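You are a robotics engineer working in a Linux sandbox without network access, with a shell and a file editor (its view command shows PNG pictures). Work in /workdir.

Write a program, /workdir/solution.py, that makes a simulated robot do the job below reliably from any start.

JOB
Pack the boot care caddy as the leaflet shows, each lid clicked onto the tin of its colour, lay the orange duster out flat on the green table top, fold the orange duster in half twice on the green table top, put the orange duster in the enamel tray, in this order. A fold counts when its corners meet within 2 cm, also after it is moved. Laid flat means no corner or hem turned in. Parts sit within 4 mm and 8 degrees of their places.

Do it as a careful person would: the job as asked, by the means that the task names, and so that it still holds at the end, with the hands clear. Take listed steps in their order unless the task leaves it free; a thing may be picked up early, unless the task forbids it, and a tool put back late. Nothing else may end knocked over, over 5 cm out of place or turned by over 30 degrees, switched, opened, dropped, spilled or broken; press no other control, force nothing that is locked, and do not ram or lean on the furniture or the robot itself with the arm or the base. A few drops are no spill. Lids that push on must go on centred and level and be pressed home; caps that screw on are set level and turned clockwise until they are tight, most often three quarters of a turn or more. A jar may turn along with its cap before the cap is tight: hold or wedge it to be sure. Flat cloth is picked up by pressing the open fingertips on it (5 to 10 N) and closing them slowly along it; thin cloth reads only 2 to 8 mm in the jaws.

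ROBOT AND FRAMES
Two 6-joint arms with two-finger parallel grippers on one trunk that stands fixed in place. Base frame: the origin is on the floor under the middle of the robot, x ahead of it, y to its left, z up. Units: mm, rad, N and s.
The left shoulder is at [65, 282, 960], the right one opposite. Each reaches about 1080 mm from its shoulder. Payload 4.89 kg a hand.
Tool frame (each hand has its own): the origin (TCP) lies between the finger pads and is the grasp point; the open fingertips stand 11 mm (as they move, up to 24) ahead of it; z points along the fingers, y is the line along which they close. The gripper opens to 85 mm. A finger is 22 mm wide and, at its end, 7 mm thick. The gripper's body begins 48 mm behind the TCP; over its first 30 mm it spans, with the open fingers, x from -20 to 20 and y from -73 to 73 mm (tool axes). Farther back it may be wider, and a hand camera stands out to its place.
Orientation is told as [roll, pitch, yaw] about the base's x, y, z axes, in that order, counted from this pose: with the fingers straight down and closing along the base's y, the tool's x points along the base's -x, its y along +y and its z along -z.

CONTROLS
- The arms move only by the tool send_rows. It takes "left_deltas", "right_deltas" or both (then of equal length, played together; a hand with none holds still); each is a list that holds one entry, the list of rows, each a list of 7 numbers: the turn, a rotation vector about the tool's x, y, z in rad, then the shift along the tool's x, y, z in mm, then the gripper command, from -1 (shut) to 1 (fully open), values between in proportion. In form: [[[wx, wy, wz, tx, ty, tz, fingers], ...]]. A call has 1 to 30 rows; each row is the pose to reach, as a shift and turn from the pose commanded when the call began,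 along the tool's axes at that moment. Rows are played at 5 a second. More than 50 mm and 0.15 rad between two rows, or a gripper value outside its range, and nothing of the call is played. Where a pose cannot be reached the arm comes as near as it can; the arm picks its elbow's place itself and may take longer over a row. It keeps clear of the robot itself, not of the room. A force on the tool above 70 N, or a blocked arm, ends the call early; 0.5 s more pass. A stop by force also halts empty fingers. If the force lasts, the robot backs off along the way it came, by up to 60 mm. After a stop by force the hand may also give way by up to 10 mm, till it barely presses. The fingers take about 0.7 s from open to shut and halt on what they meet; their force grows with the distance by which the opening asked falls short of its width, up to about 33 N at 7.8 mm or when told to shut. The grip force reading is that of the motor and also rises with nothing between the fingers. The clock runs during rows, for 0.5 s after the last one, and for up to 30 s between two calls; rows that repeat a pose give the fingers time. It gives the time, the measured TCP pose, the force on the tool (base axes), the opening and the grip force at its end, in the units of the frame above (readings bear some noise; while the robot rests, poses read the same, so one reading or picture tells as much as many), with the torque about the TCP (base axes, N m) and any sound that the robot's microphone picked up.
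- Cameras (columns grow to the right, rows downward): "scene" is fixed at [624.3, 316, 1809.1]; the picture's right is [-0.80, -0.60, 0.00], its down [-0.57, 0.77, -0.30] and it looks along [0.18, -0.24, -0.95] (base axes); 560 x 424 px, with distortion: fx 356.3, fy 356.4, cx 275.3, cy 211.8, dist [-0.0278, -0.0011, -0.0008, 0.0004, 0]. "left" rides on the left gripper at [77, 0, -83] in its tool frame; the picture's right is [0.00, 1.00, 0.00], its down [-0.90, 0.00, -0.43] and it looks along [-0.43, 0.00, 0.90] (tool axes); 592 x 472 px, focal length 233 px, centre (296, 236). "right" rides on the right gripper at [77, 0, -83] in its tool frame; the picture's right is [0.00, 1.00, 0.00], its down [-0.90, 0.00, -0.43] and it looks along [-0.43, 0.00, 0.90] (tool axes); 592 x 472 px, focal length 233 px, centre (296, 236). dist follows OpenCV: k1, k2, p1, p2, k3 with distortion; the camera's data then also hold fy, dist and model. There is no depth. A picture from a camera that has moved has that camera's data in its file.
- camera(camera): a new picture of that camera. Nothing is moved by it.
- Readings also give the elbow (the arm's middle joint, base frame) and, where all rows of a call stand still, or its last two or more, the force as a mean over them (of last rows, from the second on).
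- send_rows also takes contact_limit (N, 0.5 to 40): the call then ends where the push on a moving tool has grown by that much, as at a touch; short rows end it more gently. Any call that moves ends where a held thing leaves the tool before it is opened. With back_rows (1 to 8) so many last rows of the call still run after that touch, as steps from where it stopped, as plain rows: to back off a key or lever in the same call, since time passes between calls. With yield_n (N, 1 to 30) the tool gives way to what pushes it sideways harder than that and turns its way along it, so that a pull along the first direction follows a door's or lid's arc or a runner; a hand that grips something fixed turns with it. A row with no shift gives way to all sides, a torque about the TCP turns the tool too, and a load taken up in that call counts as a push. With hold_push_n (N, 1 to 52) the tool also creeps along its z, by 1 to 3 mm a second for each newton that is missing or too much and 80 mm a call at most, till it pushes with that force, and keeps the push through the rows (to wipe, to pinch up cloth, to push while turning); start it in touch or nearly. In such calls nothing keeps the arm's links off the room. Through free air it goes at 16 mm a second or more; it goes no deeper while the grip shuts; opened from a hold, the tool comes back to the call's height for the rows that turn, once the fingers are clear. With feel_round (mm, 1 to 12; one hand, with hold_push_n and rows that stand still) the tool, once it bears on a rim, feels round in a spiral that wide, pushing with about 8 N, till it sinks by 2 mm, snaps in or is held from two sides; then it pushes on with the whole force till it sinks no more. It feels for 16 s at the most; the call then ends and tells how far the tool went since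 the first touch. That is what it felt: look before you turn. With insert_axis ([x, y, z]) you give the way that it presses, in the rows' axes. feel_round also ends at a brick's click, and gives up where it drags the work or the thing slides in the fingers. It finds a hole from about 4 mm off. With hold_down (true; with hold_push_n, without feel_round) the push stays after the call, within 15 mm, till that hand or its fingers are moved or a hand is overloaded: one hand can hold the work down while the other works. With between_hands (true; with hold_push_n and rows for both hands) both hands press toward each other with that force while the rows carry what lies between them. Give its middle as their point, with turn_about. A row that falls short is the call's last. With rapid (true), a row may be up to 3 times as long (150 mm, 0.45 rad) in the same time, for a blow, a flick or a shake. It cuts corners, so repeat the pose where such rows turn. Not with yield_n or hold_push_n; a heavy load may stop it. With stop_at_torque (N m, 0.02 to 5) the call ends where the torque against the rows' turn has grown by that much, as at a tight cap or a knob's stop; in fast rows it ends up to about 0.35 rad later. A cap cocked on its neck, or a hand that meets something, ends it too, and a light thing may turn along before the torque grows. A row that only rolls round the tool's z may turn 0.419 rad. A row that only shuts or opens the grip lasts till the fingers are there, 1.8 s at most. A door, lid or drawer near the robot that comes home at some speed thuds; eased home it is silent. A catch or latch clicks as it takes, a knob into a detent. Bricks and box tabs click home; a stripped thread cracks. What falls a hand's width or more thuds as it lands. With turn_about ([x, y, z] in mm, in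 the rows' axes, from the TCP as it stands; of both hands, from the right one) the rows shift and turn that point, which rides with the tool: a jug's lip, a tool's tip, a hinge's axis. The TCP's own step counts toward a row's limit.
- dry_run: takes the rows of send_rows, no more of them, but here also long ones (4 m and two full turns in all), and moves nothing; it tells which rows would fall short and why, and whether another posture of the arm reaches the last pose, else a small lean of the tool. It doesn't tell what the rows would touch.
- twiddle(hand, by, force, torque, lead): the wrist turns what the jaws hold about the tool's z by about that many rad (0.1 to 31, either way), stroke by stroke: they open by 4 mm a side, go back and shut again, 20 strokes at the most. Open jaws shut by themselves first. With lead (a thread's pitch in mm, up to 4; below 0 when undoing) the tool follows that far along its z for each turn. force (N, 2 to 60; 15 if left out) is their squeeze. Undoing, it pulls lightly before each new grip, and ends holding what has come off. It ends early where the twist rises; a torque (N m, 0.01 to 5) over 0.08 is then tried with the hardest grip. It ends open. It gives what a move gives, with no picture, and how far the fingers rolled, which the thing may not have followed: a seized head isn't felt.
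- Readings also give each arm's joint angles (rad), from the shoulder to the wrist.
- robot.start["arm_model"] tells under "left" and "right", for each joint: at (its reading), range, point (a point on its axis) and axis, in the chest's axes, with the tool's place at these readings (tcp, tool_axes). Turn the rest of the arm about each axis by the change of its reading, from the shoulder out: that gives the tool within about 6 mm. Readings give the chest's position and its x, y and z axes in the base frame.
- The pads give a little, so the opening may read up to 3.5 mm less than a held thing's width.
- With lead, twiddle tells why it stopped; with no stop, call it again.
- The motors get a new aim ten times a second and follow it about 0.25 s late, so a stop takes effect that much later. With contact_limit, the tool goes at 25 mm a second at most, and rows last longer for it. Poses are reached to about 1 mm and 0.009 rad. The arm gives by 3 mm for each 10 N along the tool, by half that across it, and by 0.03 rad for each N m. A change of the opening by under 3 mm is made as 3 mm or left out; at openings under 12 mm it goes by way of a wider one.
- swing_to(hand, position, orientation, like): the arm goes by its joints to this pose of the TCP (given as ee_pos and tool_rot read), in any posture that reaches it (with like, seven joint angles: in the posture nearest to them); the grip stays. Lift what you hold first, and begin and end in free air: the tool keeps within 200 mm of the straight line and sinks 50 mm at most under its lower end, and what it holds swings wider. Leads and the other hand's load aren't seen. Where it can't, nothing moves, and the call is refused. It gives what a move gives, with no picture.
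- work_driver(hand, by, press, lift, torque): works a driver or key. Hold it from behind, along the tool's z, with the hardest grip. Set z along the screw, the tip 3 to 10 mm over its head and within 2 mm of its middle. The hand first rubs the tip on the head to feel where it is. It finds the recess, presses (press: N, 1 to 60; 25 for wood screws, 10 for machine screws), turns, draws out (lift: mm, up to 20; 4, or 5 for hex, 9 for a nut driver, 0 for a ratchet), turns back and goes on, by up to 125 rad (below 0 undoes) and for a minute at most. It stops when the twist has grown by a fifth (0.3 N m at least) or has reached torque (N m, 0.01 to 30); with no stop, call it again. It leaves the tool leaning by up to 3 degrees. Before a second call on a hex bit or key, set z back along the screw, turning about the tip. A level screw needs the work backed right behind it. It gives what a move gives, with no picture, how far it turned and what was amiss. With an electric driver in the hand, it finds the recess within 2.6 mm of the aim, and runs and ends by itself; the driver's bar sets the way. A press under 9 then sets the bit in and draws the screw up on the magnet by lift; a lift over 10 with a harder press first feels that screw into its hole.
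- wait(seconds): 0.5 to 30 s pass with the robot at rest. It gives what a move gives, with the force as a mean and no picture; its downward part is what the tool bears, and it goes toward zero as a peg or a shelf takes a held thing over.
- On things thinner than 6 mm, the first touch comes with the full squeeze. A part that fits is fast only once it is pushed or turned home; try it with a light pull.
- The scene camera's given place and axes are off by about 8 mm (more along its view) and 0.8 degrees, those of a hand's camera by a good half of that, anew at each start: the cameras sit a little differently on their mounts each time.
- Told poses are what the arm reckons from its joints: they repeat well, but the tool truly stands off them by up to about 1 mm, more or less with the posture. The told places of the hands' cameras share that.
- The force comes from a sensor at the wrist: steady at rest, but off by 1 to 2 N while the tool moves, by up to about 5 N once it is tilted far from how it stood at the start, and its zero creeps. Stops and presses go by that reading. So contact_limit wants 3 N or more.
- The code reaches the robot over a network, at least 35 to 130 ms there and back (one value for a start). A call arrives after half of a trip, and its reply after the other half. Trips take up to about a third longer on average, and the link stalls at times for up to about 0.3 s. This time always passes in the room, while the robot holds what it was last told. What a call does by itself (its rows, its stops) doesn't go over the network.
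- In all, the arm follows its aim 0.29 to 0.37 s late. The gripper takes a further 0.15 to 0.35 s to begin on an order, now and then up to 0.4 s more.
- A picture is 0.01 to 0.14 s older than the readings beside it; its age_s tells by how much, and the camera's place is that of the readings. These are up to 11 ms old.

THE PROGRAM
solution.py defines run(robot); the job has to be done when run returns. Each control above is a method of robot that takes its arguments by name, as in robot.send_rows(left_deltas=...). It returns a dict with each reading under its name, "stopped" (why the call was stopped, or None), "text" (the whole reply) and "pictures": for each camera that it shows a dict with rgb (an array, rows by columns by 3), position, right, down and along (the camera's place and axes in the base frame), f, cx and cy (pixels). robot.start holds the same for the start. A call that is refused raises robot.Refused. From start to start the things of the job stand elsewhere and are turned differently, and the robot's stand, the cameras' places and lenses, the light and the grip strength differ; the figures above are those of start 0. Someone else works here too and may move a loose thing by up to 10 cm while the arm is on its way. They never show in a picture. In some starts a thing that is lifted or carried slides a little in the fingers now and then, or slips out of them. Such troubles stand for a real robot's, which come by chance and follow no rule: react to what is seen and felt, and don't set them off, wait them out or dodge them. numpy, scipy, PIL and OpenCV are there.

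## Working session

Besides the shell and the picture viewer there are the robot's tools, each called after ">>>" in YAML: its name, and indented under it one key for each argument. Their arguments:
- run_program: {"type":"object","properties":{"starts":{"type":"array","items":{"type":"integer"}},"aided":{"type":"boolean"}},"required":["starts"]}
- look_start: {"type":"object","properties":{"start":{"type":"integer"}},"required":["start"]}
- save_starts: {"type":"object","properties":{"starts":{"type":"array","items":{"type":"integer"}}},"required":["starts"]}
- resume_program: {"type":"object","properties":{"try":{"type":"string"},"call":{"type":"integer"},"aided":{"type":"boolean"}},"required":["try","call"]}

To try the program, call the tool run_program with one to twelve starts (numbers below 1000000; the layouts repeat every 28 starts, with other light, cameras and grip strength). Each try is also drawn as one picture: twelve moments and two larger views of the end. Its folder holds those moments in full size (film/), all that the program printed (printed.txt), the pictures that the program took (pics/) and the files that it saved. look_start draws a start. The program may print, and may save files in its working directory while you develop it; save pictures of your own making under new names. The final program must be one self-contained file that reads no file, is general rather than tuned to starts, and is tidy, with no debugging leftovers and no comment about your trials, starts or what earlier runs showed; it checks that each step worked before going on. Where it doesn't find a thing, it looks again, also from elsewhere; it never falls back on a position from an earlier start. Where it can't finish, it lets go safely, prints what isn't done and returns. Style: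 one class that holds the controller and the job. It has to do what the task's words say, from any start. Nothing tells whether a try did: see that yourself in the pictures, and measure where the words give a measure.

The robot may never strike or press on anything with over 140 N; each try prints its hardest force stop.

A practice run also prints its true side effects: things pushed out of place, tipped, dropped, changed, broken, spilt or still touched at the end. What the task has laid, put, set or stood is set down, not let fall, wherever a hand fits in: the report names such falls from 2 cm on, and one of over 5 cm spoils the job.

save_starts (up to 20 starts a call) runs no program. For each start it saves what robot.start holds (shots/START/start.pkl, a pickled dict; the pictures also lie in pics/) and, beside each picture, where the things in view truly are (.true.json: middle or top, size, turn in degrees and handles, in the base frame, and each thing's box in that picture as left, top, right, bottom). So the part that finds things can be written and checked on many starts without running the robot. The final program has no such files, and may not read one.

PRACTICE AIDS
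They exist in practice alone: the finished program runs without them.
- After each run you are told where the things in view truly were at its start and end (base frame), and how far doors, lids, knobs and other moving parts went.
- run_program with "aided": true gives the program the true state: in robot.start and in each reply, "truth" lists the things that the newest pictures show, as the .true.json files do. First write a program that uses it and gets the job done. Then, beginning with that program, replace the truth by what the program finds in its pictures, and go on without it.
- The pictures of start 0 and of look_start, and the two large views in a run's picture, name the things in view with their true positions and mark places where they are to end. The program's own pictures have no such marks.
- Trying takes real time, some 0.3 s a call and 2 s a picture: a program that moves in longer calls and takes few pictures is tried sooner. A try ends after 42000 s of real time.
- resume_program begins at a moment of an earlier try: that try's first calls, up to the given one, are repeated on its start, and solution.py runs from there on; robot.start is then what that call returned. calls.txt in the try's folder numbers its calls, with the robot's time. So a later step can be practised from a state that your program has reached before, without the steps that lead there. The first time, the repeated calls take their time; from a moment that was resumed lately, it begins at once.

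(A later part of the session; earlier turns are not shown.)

View /workdir/v/a.png

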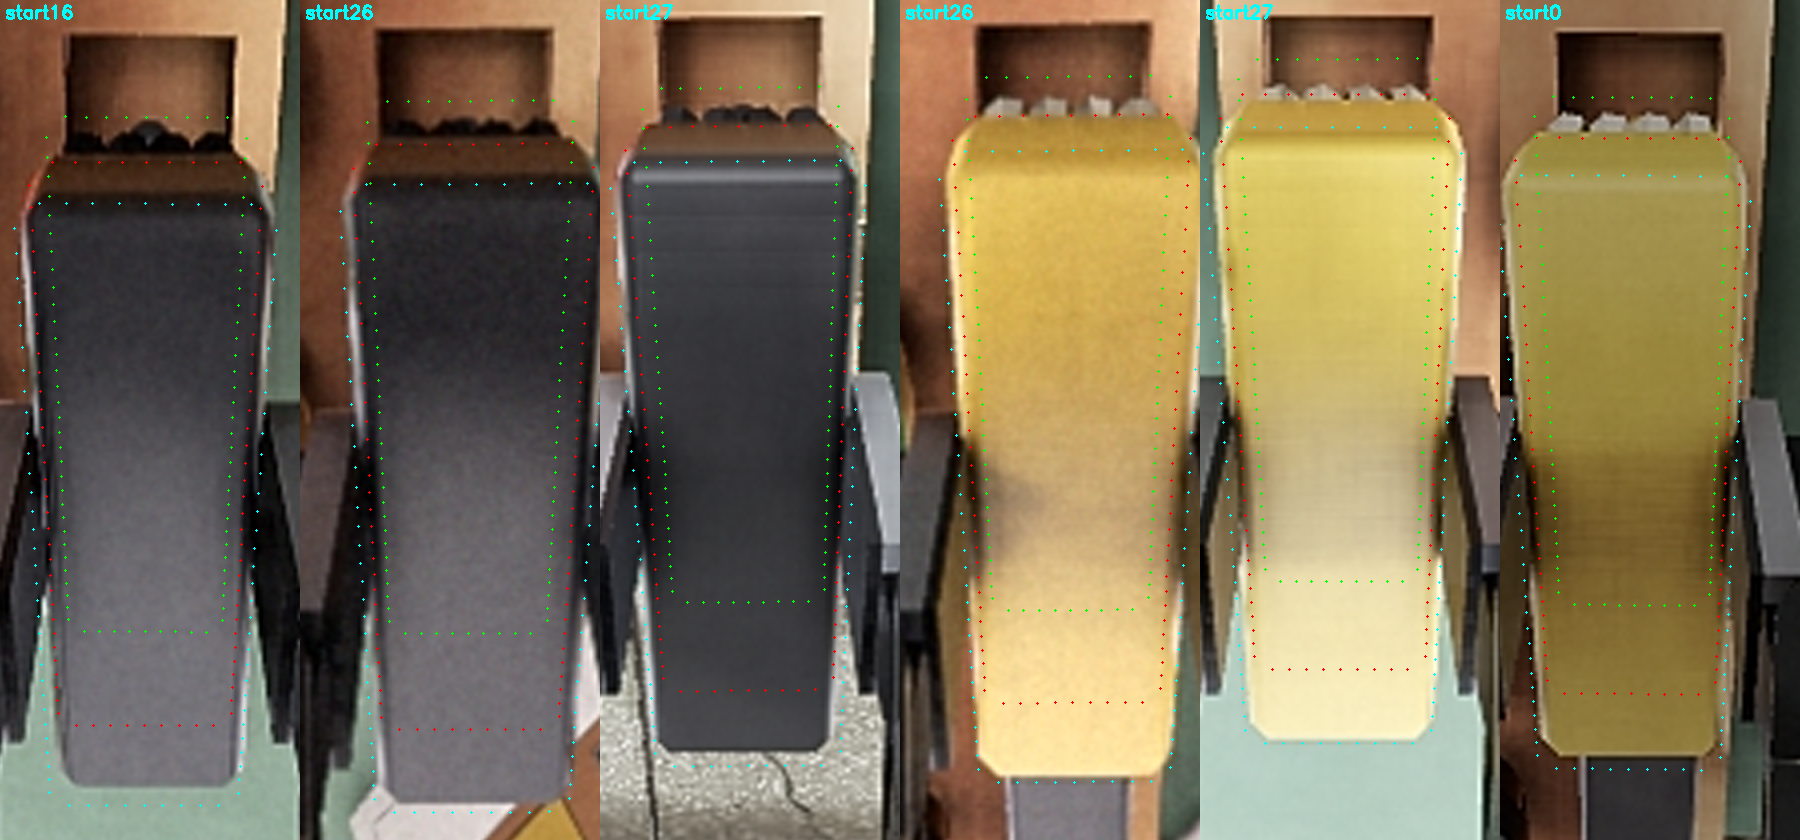

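```bash
cd /workdir; ls; wc -l src/*; cat build.sh; cat src/a_head.py src/b_motion.py
```

```text
__pycache__
build.sh
dev
mont.py
pics
runs
shots
solution.py
src
start0
v
  176 src/a_head.py
  129 src/b_motion.py
  256 src/c_vision.py
  162 src/d_survey.py
  177 src/e_caddy.py
    9 src/y_run.py
   50 src/z_debug.py
  959 total
#!/bin/bash
cd /workdir
if [ "$1" = final ]; then cat src/[a-y]_*.py | grep -v '#DBG' > solution.py; else cat src/[a-z]_*.py > solution.py; fi
python3 -m py_compile solution.py && wc -l solution.py
"""Packs the boot care caddy, then flattens and folds the duster and lays it in the tray."""
import itertools
from types import SimpleNamespace

import cv2
import numpy as np
from scipy import ndimage
from scipy.optimize import least_squares
from scipy.spatial.transform import Rotation

TABLE, TABLE_DEPTH = 740.0, 520.0
UP = np.array([0.0, 0.0, 1.0])
DOWNWARD = np.diag([-1.0, 1.0, -1.0])
SIDE = {"left": 1, "right": -1}
LENS = np.array([77.0, 0.0, -83.0])

# Half length, half width and height of each shape, whose frame sits in the middle of its foot.
SIZE = {"caddy": (125, 58, 26), "tin": (25, 25, 34), "lid": (28.5, 28.5, 12),
        "brush": (48, 14, 34), "bottle": (14, 14, 75)}
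# Where the foot of each part belongs in the caddy's frame, in the order of the leaflet.
SEATS = {"black tin": (-92, 22, 12), "red tin": (-24, 22, 12), "green tin": (44, 22, 12),
         "black lid": (-92, 22, 38), "red lid": (-24, 22, 38), "green lid": (44, 22, 38),
         "black brush": (-62, -35, 12), "yellow brush": (62, -35, 12), "oil bottle": (103, 22, 12)}
# Height of the fingertips over the foot of a part when it is gripped.
GRIP_HEIGHT = {"tin": 18, "lid": 2, "brush": 19, "bottle": 27}
CADDY = "wooden caddy"
# The bottle's outline as radius and height, from its foot to the top of its cap.
BOTTLE = np.array([(0, 0), (14, 0), (14, 14.5), (14, 44), (13.8, 51), (8.8, 63), (8.8, 74), (0, 74)], float)


def unit(v):
    return v / np.maximum(np.linalg.norm(v, axis=-1, keepdims=True), 1e-9)


def turn(vector):
    return Rotation.from_rotvec(vector).as_matrix()


def spin(angle):
    return turn(angle * UP)


def wrap(angle):
    return (angle + np.pi) % (2 * np.pi) - np.pi


def heading(v):
    return np.arctan2(v[1], v[0])


def ramp(x, low, high):
    return np.clip((x - low) / (high - low), 0, 1)


def at(xy, z):
    return np.array([xy[0], xy[1], z], float)


def shape_of(name):
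    return name.split()[-1]


def circle(radius, z, count, centre=(0, 0)):
    """Points on a level circle, with their tangents."""
    angles = (np.arange(count) + 0.5) * 2 * np.pi / count
    out = np.stack([np.cos(angles), np.sin(angles), 0 * angles], 1)
    return at(centre, z) + radius * out, np.cross(UP, out)


def stretch(a, b, count):
    """Points along a straight edge, short of its ends, with their tangents."""
    a, b = np.asarray(a, float), np.asarray(b, float)
    share = (np.arange(count)[:, None] + 1) / (count + 1)
    return a + share * (b - a), np.tile(unit(b - a), (count, 1))


def rectangle(half_x, half_y, z, gap, centre=(0, 0)):
    """The four sides of a level rectangle, counter-clockwise."""
    corners = [at(centre, z) + (sx * half_x, sy * half_y, 0) for sx, sy in ((-1, -1), (1, -1), (1, 1), (-1, 1))]
    return [stretch(a, b, max(4, int(np.linalg.norm(b - a) / gap)))
            for a, b in zip(corners, corners[1:] + corners[:1])]


def distance_to(shape, points):
    """Signed distance from points, given in a shape's frame, to its bounding solid."""
    half_x, half_y, height = SIZE[shape]
    if half_x == half_y:
        radius = np.interp(points[..., 2], *BOTTLE[4:7].T[::-1]) if shape == "bottle" else half_x
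        sides = [np.hypot(points[..., 0], points[..., 1]) - radius]
    else:
        sides = [abs(points[..., 0]) - half_x, abs(points[..., 1]) - half_y]
    sides = np.stack(sides + [abs(points[..., 2] - height / 2) - height / 2])
    return np.linalg.norm(np.maximum(sides, 0), axis=0) + np.minimum(sides.max(0), 0)


def outline(name, eye):
    """Edges of a thing as seen from eye: points, tangents and whether they brighten outward."""
    shape, edges = shape_of(name), []
    if shape == "lid":
        edges = [(*circle(16.75, 12, 36), 1), (*circle(20.3, 12, 36), -1)]
    elif shape == "tin":
        edges = [(*circle(24.6, 34, 48), -1)] + [(*circle(22.15, 34, 48), 1)] * (name != "green tin")
    elif shape == "brush":
        for top, low in zip(rectangle(47.5, 13.7, 33.3, 4), rectangle(47.7, 14, 20, 4)):
            facing = np.cross(top[1][0], UP) @ (eye - top[0][0]) > 0
            side = top if not facing else (low[0][::2], low[1][::2])
            edges += [(*side, 0)] * (3 if side[1][0, 1] else 1)
    elif shape == "caddy":
        for top, low in zip(rectangle(125.2, 58.2, 26, 6), rectangle(125, 58, 0, 12)):
            facing = np.cross(top[1][0], UP) @ (eye - top[0][0]) > 0
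            edges += [(*top, 0)] + [(*low, 0)] * int(facing)
        for part, seat in SEATS.items():
            if shape_of(part) == "brush":
                edges += [(*side, 0) for side in rectangle(48.8, 14.85, 26, 6, seat)]
            elif shape_of(part) != "lid":
                radius = SIZE[shape_of(part)][0] * 1.012 + 0.35
                edges += [(*circle(radius, 26, int(radius * 1.2), seat), 0)]
    else:
        rim, tangents = circle(1, 0, 28)
        facing = []
        for (r0, z0), (r1, z1) in zip(BOTTLE, BOTTLE[1:]):
            facing.append((z1 - z0) * (rim @ eye - r0) - (r1 - r0) * (eye[2] - z0) > 0)
            limb = (r0 + (r1 - r0) * (eye[2] - z0) / (z1 - z0)) / np.hypot(*eye[:2]) if z1 > z0 else 2
            for side in (-1, 1) if abs(limb) < 1 else ():
                out = spin(heading(eye) + side * np.arccos(limb))[:, 0]
                edges += [(*stretch(r0 * out + z0 * UP, r1 * out + z1 * UP, int((z1 - z0) / 3)), 0)]
        for (r, z), below, above in zip(BOTTLE[1:], facing, facing[1:]):
            shown = (below != above) | (below & (z in BOTTLE[[2, 3, 5], 1]))
            edges += [((r * rim + z * UP)[shown], tangents[shown], 0)]
    points, tangents = (np.concatenate([edge[k] for edge in edges]) for k in (0, 1))
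    return points, tangents, np.concatenate([np.full(len(edge[0]), edge[2]) for edge in edges])


def fingertip(width):
    """How far the fingertips stand ahead of the TCP at this opening."""
    return np.sqrt(57.0 ** 2 - (width / 2 - 5) ** 2) - 31.9


def hand_hulls(width):
    """Corners of convex pieces that together cover the gripper, in the tool frame."""
    tip, half = fingertip(width), width / 2
    pieces = [[(11, half, tip), (11, half + 7, tip), (11, half, tip - 38), (11, half + 11, tip - 33)],
              [(14, half + 2, tip - 38), (14, half + 24, tip - 33), (20, half, tip - 46),
               (20, 8, -58), (14, half + 30, tip - 52), (14, max(half + 31, 50), -62)]]
    hulls = [np.array([(sx * x, side * y, z) for x, y, z in piece for sx in (-1, 1)], float)
             for piece in pieces for side in (-1, 1)]
    return hulls + [np.array(list(itertools.product((-30, 30), (-36, 36), (-70, -54))), float)]


def tool_axes(yaw, pitch=0.0):
    """Fingers down, the camera's side facing away from yaw; pitch leans the fingertips toward yaw."""
    return spin(yaw) @ turn((0, -pitch, 0)) @ DOWNWARD


def split(axes):
    """The level rotation vector and the yaw that make up a tool's orientation."""
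    sideways = np.cross(-UP, axes[:, 2])
    lean = unit(sideways) * np.arctan2(np.linalg.norm(sideways), -axes[2, 2])
    return lean, heading(-(turn(-lean) @ axes)[:, 0])


def compose(outer, inner):
    return outer[0] + outer[1] @ inner[0], outer[1] @ inner[1]


def invert(pose):
    return -pose[0] @ pose[1], pose[1].T


def raised(pose, by):
    return pose[0] + by * UP, pose[1]


class Job:
    """The controller and the job."""

    def __init__(self, robot):
        self.robot = robot
        self.state = dict(robot.start)
        self.opening = {hand: 85.0 for hand in SIDE}
        self.table_colour, self.mount, self.calibrated = {}, {}, set()
        self.heard = []
        self.things, self.packed = {}, []
        self.table = None
        self.packer = "left"

    # ---------------------------------------------------------------- moving

    def pose(self, hand):
        axes = Rotation.from_euler("xyz", self.state[hand + "_tool_rot"]).as_matrix() @ DOWNWARD
        return np.array(self.state[hand + "_ee_pos"], float), axes

    def width(self, hand):
        return float(np.clip(self.state[hand + "_width"], 0, 85))

    def force(self, hand):
        return np.array(self.state[hand + "_contact_force"], float)

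    def shoulder(self, hand):
        return np.array(self.state["chest position"]) + (60, 420 * SIDE[hand], 0)

    def posture(self, hand, pose):
        """The stretch from shoulder to wrist, the arm's heading and the wrist's roll for a tool pose."""
        position, axes = pose
        x, y, z = position - 242 * axes[:, 2] - self.shoulder(hand)
        radius = np.sqrt(max(x * x + y * y - 133.5 ** 2, 1))
        bearing = np.arctan2(y, x) + SIDE[hand] * np.arctan2(133.5, radius)
        cos, sin = np.cos(bearing), np.sin(bearing)
        link = axes.T @ (-sin, cos, 0)
        link = np.array([-link[1], link[0], 0]) / max(np.hypot(link[0], link[1]), 1e-6)
        offset = 100 * axes @ link
        reach = np.hypot(radius - offset[0] * cos - offset[1] * sin, z - offset[2])
        return reach, bearing, np.arctan2(link[1], -link[0])

    def reaches(self, hand, pose, margin=0):
        reach, _, roll = self.posture(hand, pose)
        return 170 < reach < 811 - margin and abs(roll) < 2.75

    def path(self, hand, start, goal, step=45.0):
        """Poses from start to goal, turning the way round that the wrist allows."""
        (lean0, yaw0), (lean1, yaw1) = split(start[1]), split(goal[1])
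        (_, bearing0, roll0), (_, bearing1, roll1) = self.posture(hand, start), self.posture(hand, goal)
        likely = wrap(bearing1 - bearing0) - (roll1 - roll0)
        swing = likely + wrap(yaw1 - yaw0 - likely)
        count = int(max(np.linalg.norm(goal[0] - start[0]) / step,
                        np.hypot(swing, np.linalg.norm(lean1 - lean0)) / 0.135)) + 1
        poses = []
        for share in np.arange(1, count + 1) / count:
            position = start[0] + share * (goal[0] - start[0])
            axes = turn(lean0 + share * (lean1 - lean0)) @ tool_axes(yaw0 + share * swing)
            poses.append((position, axes))
        return poses

    def within_reach(self, hand, pose):
        """The pose, drawn toward the shoulder as far as the arm needs."""
        inward = unit((self.shoulder(hand) - pose[0]) * (1, 1, 0))
        for _ in range(3):
            pose = pose[0] + inward * max(self.posture(hand, pose)[0] - 812, 0), pose[1]
        return pose

    def play(self, tracks, **options):
        """Plays each hand's list of (position, axes, opening); tells why it stopped early, if it did."""
        count = max(map(len, tracks.values()))
        tracks = {hand: track + track[-1:] * (count - len(track)) for hand, track in tracks.items()}
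        origins = {hand: self.pose(hand) for hand in tracks}
        for first in range(0, count, 30):
            deltas = {}
            for hand, track in tracks.items():
                rows, (origin, frame) = track[first:first + 30], origins[hand]
                deltas[hand + "_deltas"] = [[[*Rotation.from_matrix(frame.T @ axes).as_rotvec().tolist(),
                                              *((position - origin) @ frame).tolist(), 2 * opening / 85 - 1]
                                             for position, axes, opening in rows]]
                origins[hand], self.opening[hand] = rows[-1][:2], rows[-1][2]
            self.state.update(self.robot.send_rows(**deltas, **options))
            self.heard += [line for line in self.state["text"].splitlines() if line.startswith("heard")]
            if self.state["stopped"]:
                break
        return self.state["stopped"]

    def route(self, hand, goals, step=45.0):
        poses = [self.pose(hand)]
        for goal in goals:
            poses += self.path(hand, poses[-1], goal, step)
        rows = poses[:1]
        for pose in poses[1:]:
            rows += self.path(hand, rows[-1], self.within_reach(hand, pose), 49.0)
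        return rows[1:]

    def move(self, hand, *goals, opening=None, step=45.0, settle=0, **options):
        opening = self.opening[hand] if opening is None else float(opening)
        track = [(*pose, opening) for pose in self.route(hand, goals, step)]
        return self.play({hand: track + track[-1:] * settle}, **options)

    def grip(self, hand, opening, rows=2):
        return self.play({hand: [(*self.pose(hand), float(opening))] * rows})

    def travel(self, hand, goal, height, **options):
        """Goes to a pose with the TCP no lower than height while it moves sideways."""
        here = self.pose(hand)
        goals = [raised(here, height - here[0][2])] if here[0][2] < height - 2 else []
        goals += [raised(goal, height - goal[0][2])] if goal[0][2] < height - 2 else []
        return self.move(hand, *goals, goal, **options)

    def press(self, hand, force, rows, **options):
        """Pushes straight down with this force."""
        position, axes = self.pose(hand)
        return self.play({hand: [(position, axes, self.opening[hand])] * rows},
                         hold_push_n=force, insert_axis=(-UP @ axes).tolist(), **options)

    def park(self, hand):
        """Takes a hand out of the way, high up in front of its own shoulder."""
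        height = max(self.pose(hand)[0][2], TABLE + 290)
        self.travel(hand, (at(self.shoulder(hand) + (400, 0, 0), height), tool_axes(0)), height - 60)

    def room(self, pose, opening, things):
        """How much room the hand has at a pose, from these things and from the leaflets behind the table."""
        hulls = hand_hulls(opening)
        local = np.concatenate([((hull[:, None] + hull) / 2)[np.triu_indices(len(hull))] for hull in hulls] + [[LENS]])
        points = pose[0] + local @ pose[1].T
        girth = np.where(np.arange(len(points)) == len(points) - 1, 30, 0)
        gaps = [self.table.back - 35 + 0.25 * (points[:, 2] - TABLE) - points @ self.table.axes[:, 1]]
        gaps += [distance_to(shape_of(name), (points - position) @ axes) for name, (position, axes) in things.items()
                 if np.linalg.norm(position[:2] - pose[0][:2]) < 130 + SIZE[shape_of(name)][0]]
        return (np.min(gaps, 0) - girth).min()
```

```bash
cd /workdir; cat src/c_vision.py
```

```text
    # ---------------------------------------------------------------- pictures

    def prepare(self, camera, picture):
        """Turns a picture into a view, with its colours measured against the green of the table."""
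        rgb = cv2.GaussianBlur(np.asarray(picture["rgb"], np.float32), (0, 0), 0.7) + 8
        sample = rgb[::3, ::3].reshape(-1, 3)
        red, blue = (np.log(sample[:, k] / sample[:, 1]) for k in (0, 2))
        green = (red + blue < -0.2) & (red < -0.06) & (blue < 0.03) & (sample[:, 1] > 50)
        if green.sum() > 300:
            self.table_colour[camera] = np.median(sample[green], 0)
        image = (rgb / self.table_colour.get(camera, (120, 150, 125))).astype(np.float32)
        log = np.log(image)
        view = SimpleNamespace(
            camera=camera, image=image, lens=picture,
            tone=np.dstack([log[..., 0] - log[..., 1], log[..., 2] - log[..., 1], log[..., 1]]),
            slopes=[cv2.Sobel(image, cv2.CV_32F, 1 - k, k, scale=1 / 8) for k in (0, 1)],
            hands={hand: (*self.pose(hand), self.width(hand)) for hand in SIDE})
        self.aim(view)
        return view

    def camera_pose(self, view, mount):
        axes = np.array([view.lens[key] for key in ("right", "down", "along")], float).T
        return np.array(view.lens["position"], float) + axes @ mount[:3], axes @ turn(mount[3:])

    def aim(self, view):
        """Places a view's camera by what is known of its mount, and masks its own gripper."""
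        view.eye, view.axes = self.camera_pose(view, self.mount.get(view.camera, np.zeros(6)))
        hidden = np.zeros(view.image.shape[:2], np.uint8)
        if view.camera in SIDE:
            position, axes, width = view.hands[view.camera]
            for hull in hand_hulls(width):
                pixels = self.project(view, position + hull @ axes.T)
                cv2.fillConvexPoly(hidden, cv2.convexHull(pixels.round().astype(np.int32)), 1)
            margin = 9 if view.camera in self.calibrated else 25
            hidden = cv2.dilate(hidden, cv2.getStructuringElement(cv2.MORPH_ELLIPSE, (margin, margin)))
        hidden[:2] = hidden[-2:] = hidden[:, :2] = hidden[:, -2:] = 1
        view.free = 1 - hidden.astype(np.float32)

    def project(self, view, points, camera=None):
        eye, axes = camera or (view.eye, view.axes)
        local = (points - eye) @ axes
        depth = np.maximum(local[..., 2], 5)
        x, y = np.clip(local[..., 0] / depth, -9, 9), np.clip(local[..., 1] / depth, -9, 9)
        lens = view.lens
        if "dist" in lens:
            k1, k2, p1, p2, k3 = lens["dist"]
            r = np.minimum(x * x + y * y, 2)
            gain = 1 + r * (k1 + r * (k2 + r * k3))
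            x, y = (x * gain + 2 * p1 * x * y + p2 * (r + 2 * x * x),
                    y * gain + 2 * p2 * x * y + p1 * (r + 2 * y * y))
        return np.stack([lens["cx"] + lens["f"] * x, lens["cy"] + lens.get("fy", lens["f"]) * y], -1) - 0.5

    @staticmethod
    def sample(image, pixels):
        grid = pixels.reshape(-1, pixels.shape[-2], 2).astype(np.float32)
        values = cv2.remap(image, grid, None, cv2.INTER_LINEAR)
        return values.reshape(pixels.shape[:-1] + image.shape[2:])

    @staticmethod
    def grid(centre, reach, step):
        """Level places around a centre, indexed by x and then y."""
        offsets = np.arange(-int(reach / step), int(reach / step) + 1) * step
        return np.stack(np.meshgrid(centre[0] + offsets, centre[1] + offsets, indexing="ij"), -1)

    def plan_view(self, view, places, z, image=None):
        """What a view shows at these places on the level z, and where it shows anything."""
        pixels = self.project(view, np.dstack([places, np.full(places.shape[:2], z)]))
        return self.sample(view.tone if image is None else image, pixels), self.sample(view.free, pixels) > 0.99

    @staticmethod
    def likeness(tone, colour):
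        """From 0 to 1, how well tones fit a named colour."""
        red, blue, light = tone[..., 0], tone[..., 1], tone[..., 2]
        tests = {
            "table": lambda: ramp(red, 0.11, 0.05) * ramp(red, -0.25, -0.15) * ramp(abs(blue), 0.16, 0.09),
            "green": lambda: ramp(red, 0.07, 0.0),
            "red": lambda: ramp(red, 0.22, 0.3) * ramp(blue, -0.06, 0.03),
            "black": lambda: (ramp(red, 0.04, 0.09) * ramp(blue, 0.03, 0.08) * ramp(red - blue, 0.2, 0.1)
                              * ramp(light, 0.15, 0.0)),
            "yellow": lambda: ramp(red, 0.08, 0.14) * ramp(red, 0.5, 0.4) * ramp(light, -0.15, 0.0)
                              * ramp(red - blue + 0.5 * light, 0.2, 0.28) * ramp(red - blue, 0.06, 0.12),
            "pale": lambda: ramp(red, 0.04, 0.09) * ramp(red, 0.42, 0.32) * ramp(light, 0.02, 0.12),
            "orange": lambda: ramp(red, 0.25, 0.38) * ramp(blue, 0.08, -0.02),
            "brown": lambda: ramp(red, 0.3, 0.45) * ramp(light, 0.1, -0.1),
            "white": lambda: ramp(red, 0.05, 0.1) * ramp(blue, -0.02, 0.05) * ramp(light, -0.05, 0.1)}
        return tests[colour]()

    # ---------------------------------------------------------------- fitting shapes to edges

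    def in_sight(self, view, points, others):
        """Which points lie in the picture, with neither the gripper nor one of the others before them."""
        shown = self.sample(view.free, self.project(view, points)) > 0.99
        rays = points + unit(view.eye - points) * np.arange(4, 100, 4)[:, None, None]
        for name, (position, axes) in others.items():
            shown &= distance_to(shape_of(name), (rays - position) @ axes).min(0) > 1.5
        return shown

    def contrast(self, view, pixels, normals, signs):
        """Strength of the picture's edge across the normals."""
        slope = sum(self.sample(view.slopes[k], pixels) * normals[:, k, None] for k in (0, 1))
        return np.where(signs == 0, np.linalg.norm(slope, axis=-1), 1.7 * signs * slope[..., 2])

    def fit(self, view, name, pose, freedoms, others=None, slight=()):
        """Fits a thing's pose to a view. A freedom is a shift and turn, searched that far either way;
        the slight ones are only refined."""
        position, axes = pose
        searched, freedoms = len(freedoms), np.array([*freedoms, *slight], float)
        for reach in (None, None, 3.0, 2.0, 2.0):
            local, tangents, signs = outline(name, (view.eye - position) @ axes)
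            shown = self.in_sight(view, position + local @ axes.T, others or {})
            if shown.sum() < (35 if name == CADDY else 14):
                return None
            local, tangents, signs = local[shown], tangents[shown], signs[shown]
            arms = local @ axes.T
            pixels = self.project(view, position + arms)
            along = unit(self.project(view, position + arms + tangents @ axes.T) - pixels)
            normals = np.stack([-along[:, 1], along[:, 0]], 1)
            motions = np.array([freedom[:3] + np.cross(freedom[3:], arms) for freedom in freedoms])
            if reach is None:
                trials = np.array(list(itertools.product(np.linspace(-1, 1, 9), repeat=searched)))
                moved = self.project(view, position + arms + np.tensordot(trials, motions[:searched], 1))
                merit = np.sqrt(ramp(self.contrast(view, moved, normals, signs), 0.02, 0.3)).mean(1)
                change = trials[np.argmax(merit - 0.004 * (trials ** 2).sum(1))] @ freedoms[:searched]
                freedoms = freedoms / 2.5
            else:
                steps = np.arange(-reach - 0.5, reach + 0.75, 0.5)
                profile = self.contrast(view, pixels + steps[:, None, None] * normals, normals, signs)
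                peak = (profile[1:-1] >= profile[:-2]) & (profile[1:-1] > profile[2:])
                best = 1 + np.argmax(peak * profile[1:-1] * np.exp(-(steps[1:-1, None] / reach) ** 2), 0)
                before, top, after = (profile[best + k, np.arange(len(best))] for k in (-1, 0, 1))
                offsets = steps[best] + np.clip(0.25 * (after - before) / (2 * top - before - after + 1e-9), -1, 1)
                trust = ramp(top, 0.025, 0.12) * peak.any(0)
                rates = np.sum((self.project(view, position + arms + motions) - pixels) * normals, -1).T
                amounts = np.zeros(len(freedoms))
                for _ in range(6):
                    weights = trust / (1 + ((offsets - rates @ amounts) / 0.6) ** 2)
                    amounts = np.linalg.solve(rates.T * weights @ rates + 0.02 * np.eye(len(amounts)),
                                              rates.T * weights @ offsets)
                change = amounts @ freedoms
            position, axes = position + change[:3], turn(change[3:]) @ axes
        errors = abs(offsets - rates @ amounts)
        agree = ramp(top, 0.025, 0.06) * peak.any(0) * ramp(errors, 1.6, 0.8)
        return SimpleNamespace(pose=(position, axes), support=agree.mean(), shown=shown.mean(), view=view,
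                               local=local, normals=normals, pixels=pixels + offsets[:, None] * normals,
                               trust=trust, error=np.mean(np.minimum(errors, 2) * trust + 1 - trust))

    @staticmethod
    def level_freedoms(shape, reach):
        half_x, half_y, _ = SIZE[shape]
        freedoms = [(reach, 0, 0, 0, 0, 0), (0, reach, 0, 0, 0, 0)]
        return freedoms + [(0, 0, 0, 0, 0, reach / half_x)] * (half_x != half_y)

    def colour_match(self, view, name, pose, others):
        """How well the colours where a thing is thought to be are its own."""
        colour, shape = name.split()
        eye = (view.eye - pose[0]) @ pose[1]
        if shape == "caddy":
            patches = [("orange", stretch((-120, -12, 26), (120, -12, 26), 20)[0])]
        elif shape == "lid":
            patches = [(colour, np.concatenate([circle(radius, 12, 12)[0] for radius in (6, 12, 25)]))]
        elif shape == "tin":
            patches = [(colour.replace("green", "pale"), np.concatenate([circle(r, 34, 12)[0] for r in (7, 16)]))]
        elif shape == "brush":
            patches = [(colour, np.concatenate([side[0] for side in rectangle(42, 7, 34, 7)]))]
        else:
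            near = [spin(heading(eye) + angle)[:, 0] for angle in np.linspace(-0.8, 0.8, 7)]
            patches = [("black", circle(5, 75, 8)[0]), ("brown", 12.5 * np.array(near) + 54 * UP)]
        matches = []
        for colour, local in patches:
            points = pose[0] + local @ pose[1].T
            shown = self.in_sight(view, points, others)
            tones = self.sample(view.tone, self.project(view, points))
            matches.append(self.likeness(tones, colour)[shown].mean() if shown.any() else 0)
        return min(matches)

    # ---------------------------------------------------------------- finding things

    @staticmethod
    def peaks(score, floor, count, spacing):
        spots = np.argwhere((score == ndimage.maximum_filter(score, spacing)) & (score > floor))
        return sorted(map(tuple, spots), key=lambda spot: -score[spot])[:count]

    def guess_rings(self, view, shape, centre, reach):
        """Likely places of the white ring of a lid or the bright rim of a tin."""
        radius, step = {"lid": 19.0, "tin": 23.7}[shape], 1.5
        places = self.grid(centre, reach, step)
        blue, shown = self.plan_view(view, places, TABLE + SIZE[shape][2], np.ascontiguousarray(view.image[..., 2]))
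        blue[~shown] = np.nan
        ridges = []
        for out in circle(1, 0, 20)[0]:
            inner, ring, outer = (np.roll(blue, tuple(np.round(-out[:2] * (radius + k) / step).astype(int)), (0, 1))
                                  for k in (-4.5, 0, 4.5))
            ridges.append(np.nan_to_num(ramp(ring - np.maximum(inner, outer), 0, 0.15), nan=0.25))
        score = cv2.GaussianBlur(np.mean(ridges, 0), (0, 0), 0.6)
        return [(score[spot], at(places[spot], TABLE), 0.0) for spot in self.peaks(score, 0.4, 8, 21)]

    def guess_blocks(self, view, name, centre, reach):
        """Likely places and headings of a thing whose top is all of one colour."""
        colour, shape = name.split()
        half_x, half_y, height = SIZE[shape]
        step, border = (5, 25) if shape == "caddy" else (3, 12)
        places = self.grid(centre, reach, step)
        tone, shown = self.plan_view(view, places, TABLE + height)
        inside = self.likeness(tone, {"wooden": "orange", "green": "pale"}.get(colour, colour))
        around = self.likeness(tone, "table") / 2 + (1 - inside) / 2
        inside, around = (np.where(shown, layer, 0.35).astype(np.float32) for layer in (inside, around))
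        offsets = self.grid((0, 0), np.hypot(half_x, half_y) + border, step)
        offsets = np.dstack([offsets, np.full(offsets.shape[:2], height / 2)])
        yaws, scores = np.arange(0, np.pi, np.pi / (1 if half_x == half_y else 24)), []
        for yaw in yaws:
            beyond = distance_to(shape, offsets @ spin(yaw))
            core, rim = beyond < 0, (beyond > 2) & (beyond < border)
            scores.append(cv2.filter2D(inside, -1, core / core.sum()) * cv2.filter2D(around, -1, rim / rim.sum()))
        score, best = np.max(scores, 0), np.argmax(scores, 0)
        return [(score[spot], at(places[spot], TABLE), yaws[best[spot]]) for spot in self.peaks(score, 0.28, 4, 11)]

    def guess_bottles(self, view, centre, reach):
        """Likely places of the bottle: a small black cap over a brown shoulder."""
        places = self.grid(centre, reach, 2)
        cap, shoulder, body = (self.plan_view(view, places, TABLE + z)[0] for z in (70, 52, 25))
        black, brown = self.likeness(cap, "black"), self.likeness(shoulder, "brown")
        score = ((cv2.blur(black, (7, 7)) - 0.7 * cv2.blur(black, (19, 19))) * np.sqrt(abs(cv2.blur(brown, (13, 13))))
                 * (1 - cv2.blur(self.likeness(body, "table"), (9, 9))))
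        return [(score[spot], at(places[spot], TABLE), 0.0) for spot in self.peaks(score, 0.04, 5, 11)]

    def detect(self, view, names, centre, reach):
        """Looks in a view for these things standing on the table; gives the fit of each one found."""
        found, rings = {}, {}
        for name in sorted(names, key=lambda name: ("caddy", "lid", "tin", "brush", "bottle").index(shape_of(name))):
            shape = shape_of(name)
            others = {other: pose for other, pose in self.things.items() if other not in names}
            others.update({other: fit.pose for other, fit in found.items()})
            if shape == "bottle":
                guesses = self.guess_bottles(view, centre, reach)
            elif shape in ("caddy", "brush") or name == "green tin":
                guesses = self.guess_blocks(view, name, centre, reach)
            else:
                guesses = rings[shape] = rings.get(shape) or self.guess_rings(view, shape, centre, reach)
            best = 0.55
            for (_, place, yaw), flip in itertools.product(guesses, (0, np.pi) if shape == "caddy" else (0,)):
                pose = (place, spin(yaw + flip))
                if not self.on_table(place, -10):
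                    continue
                if shape != "caddy" and (self.colour_match(view, name, pose, others) < 0.1 * (shape != "bottle") or any(
                        distance_to(shape_of(other), (place + 6 * UP - position) @ axes) < 5
                        for other, (position, axes) in others.items())):
                    continue
                freedoms = self.level_freedoms(shape, {"caddy": 16, "brush": 10, "bottle": 8}.get(shape, 4))
                fit = self.fit(view, name, pose, freedoms, others)
                if fit:
                    match = self.colour_match(view, name, fit.pose, others)
                    fit.merit = fit.support * min(1, match + 0.3) * min(1, fit.shown + 0.5)
                    if match > 0.35 and fit.merit > best:
                        best, found[name] = fit.merit, fit
        return found
```

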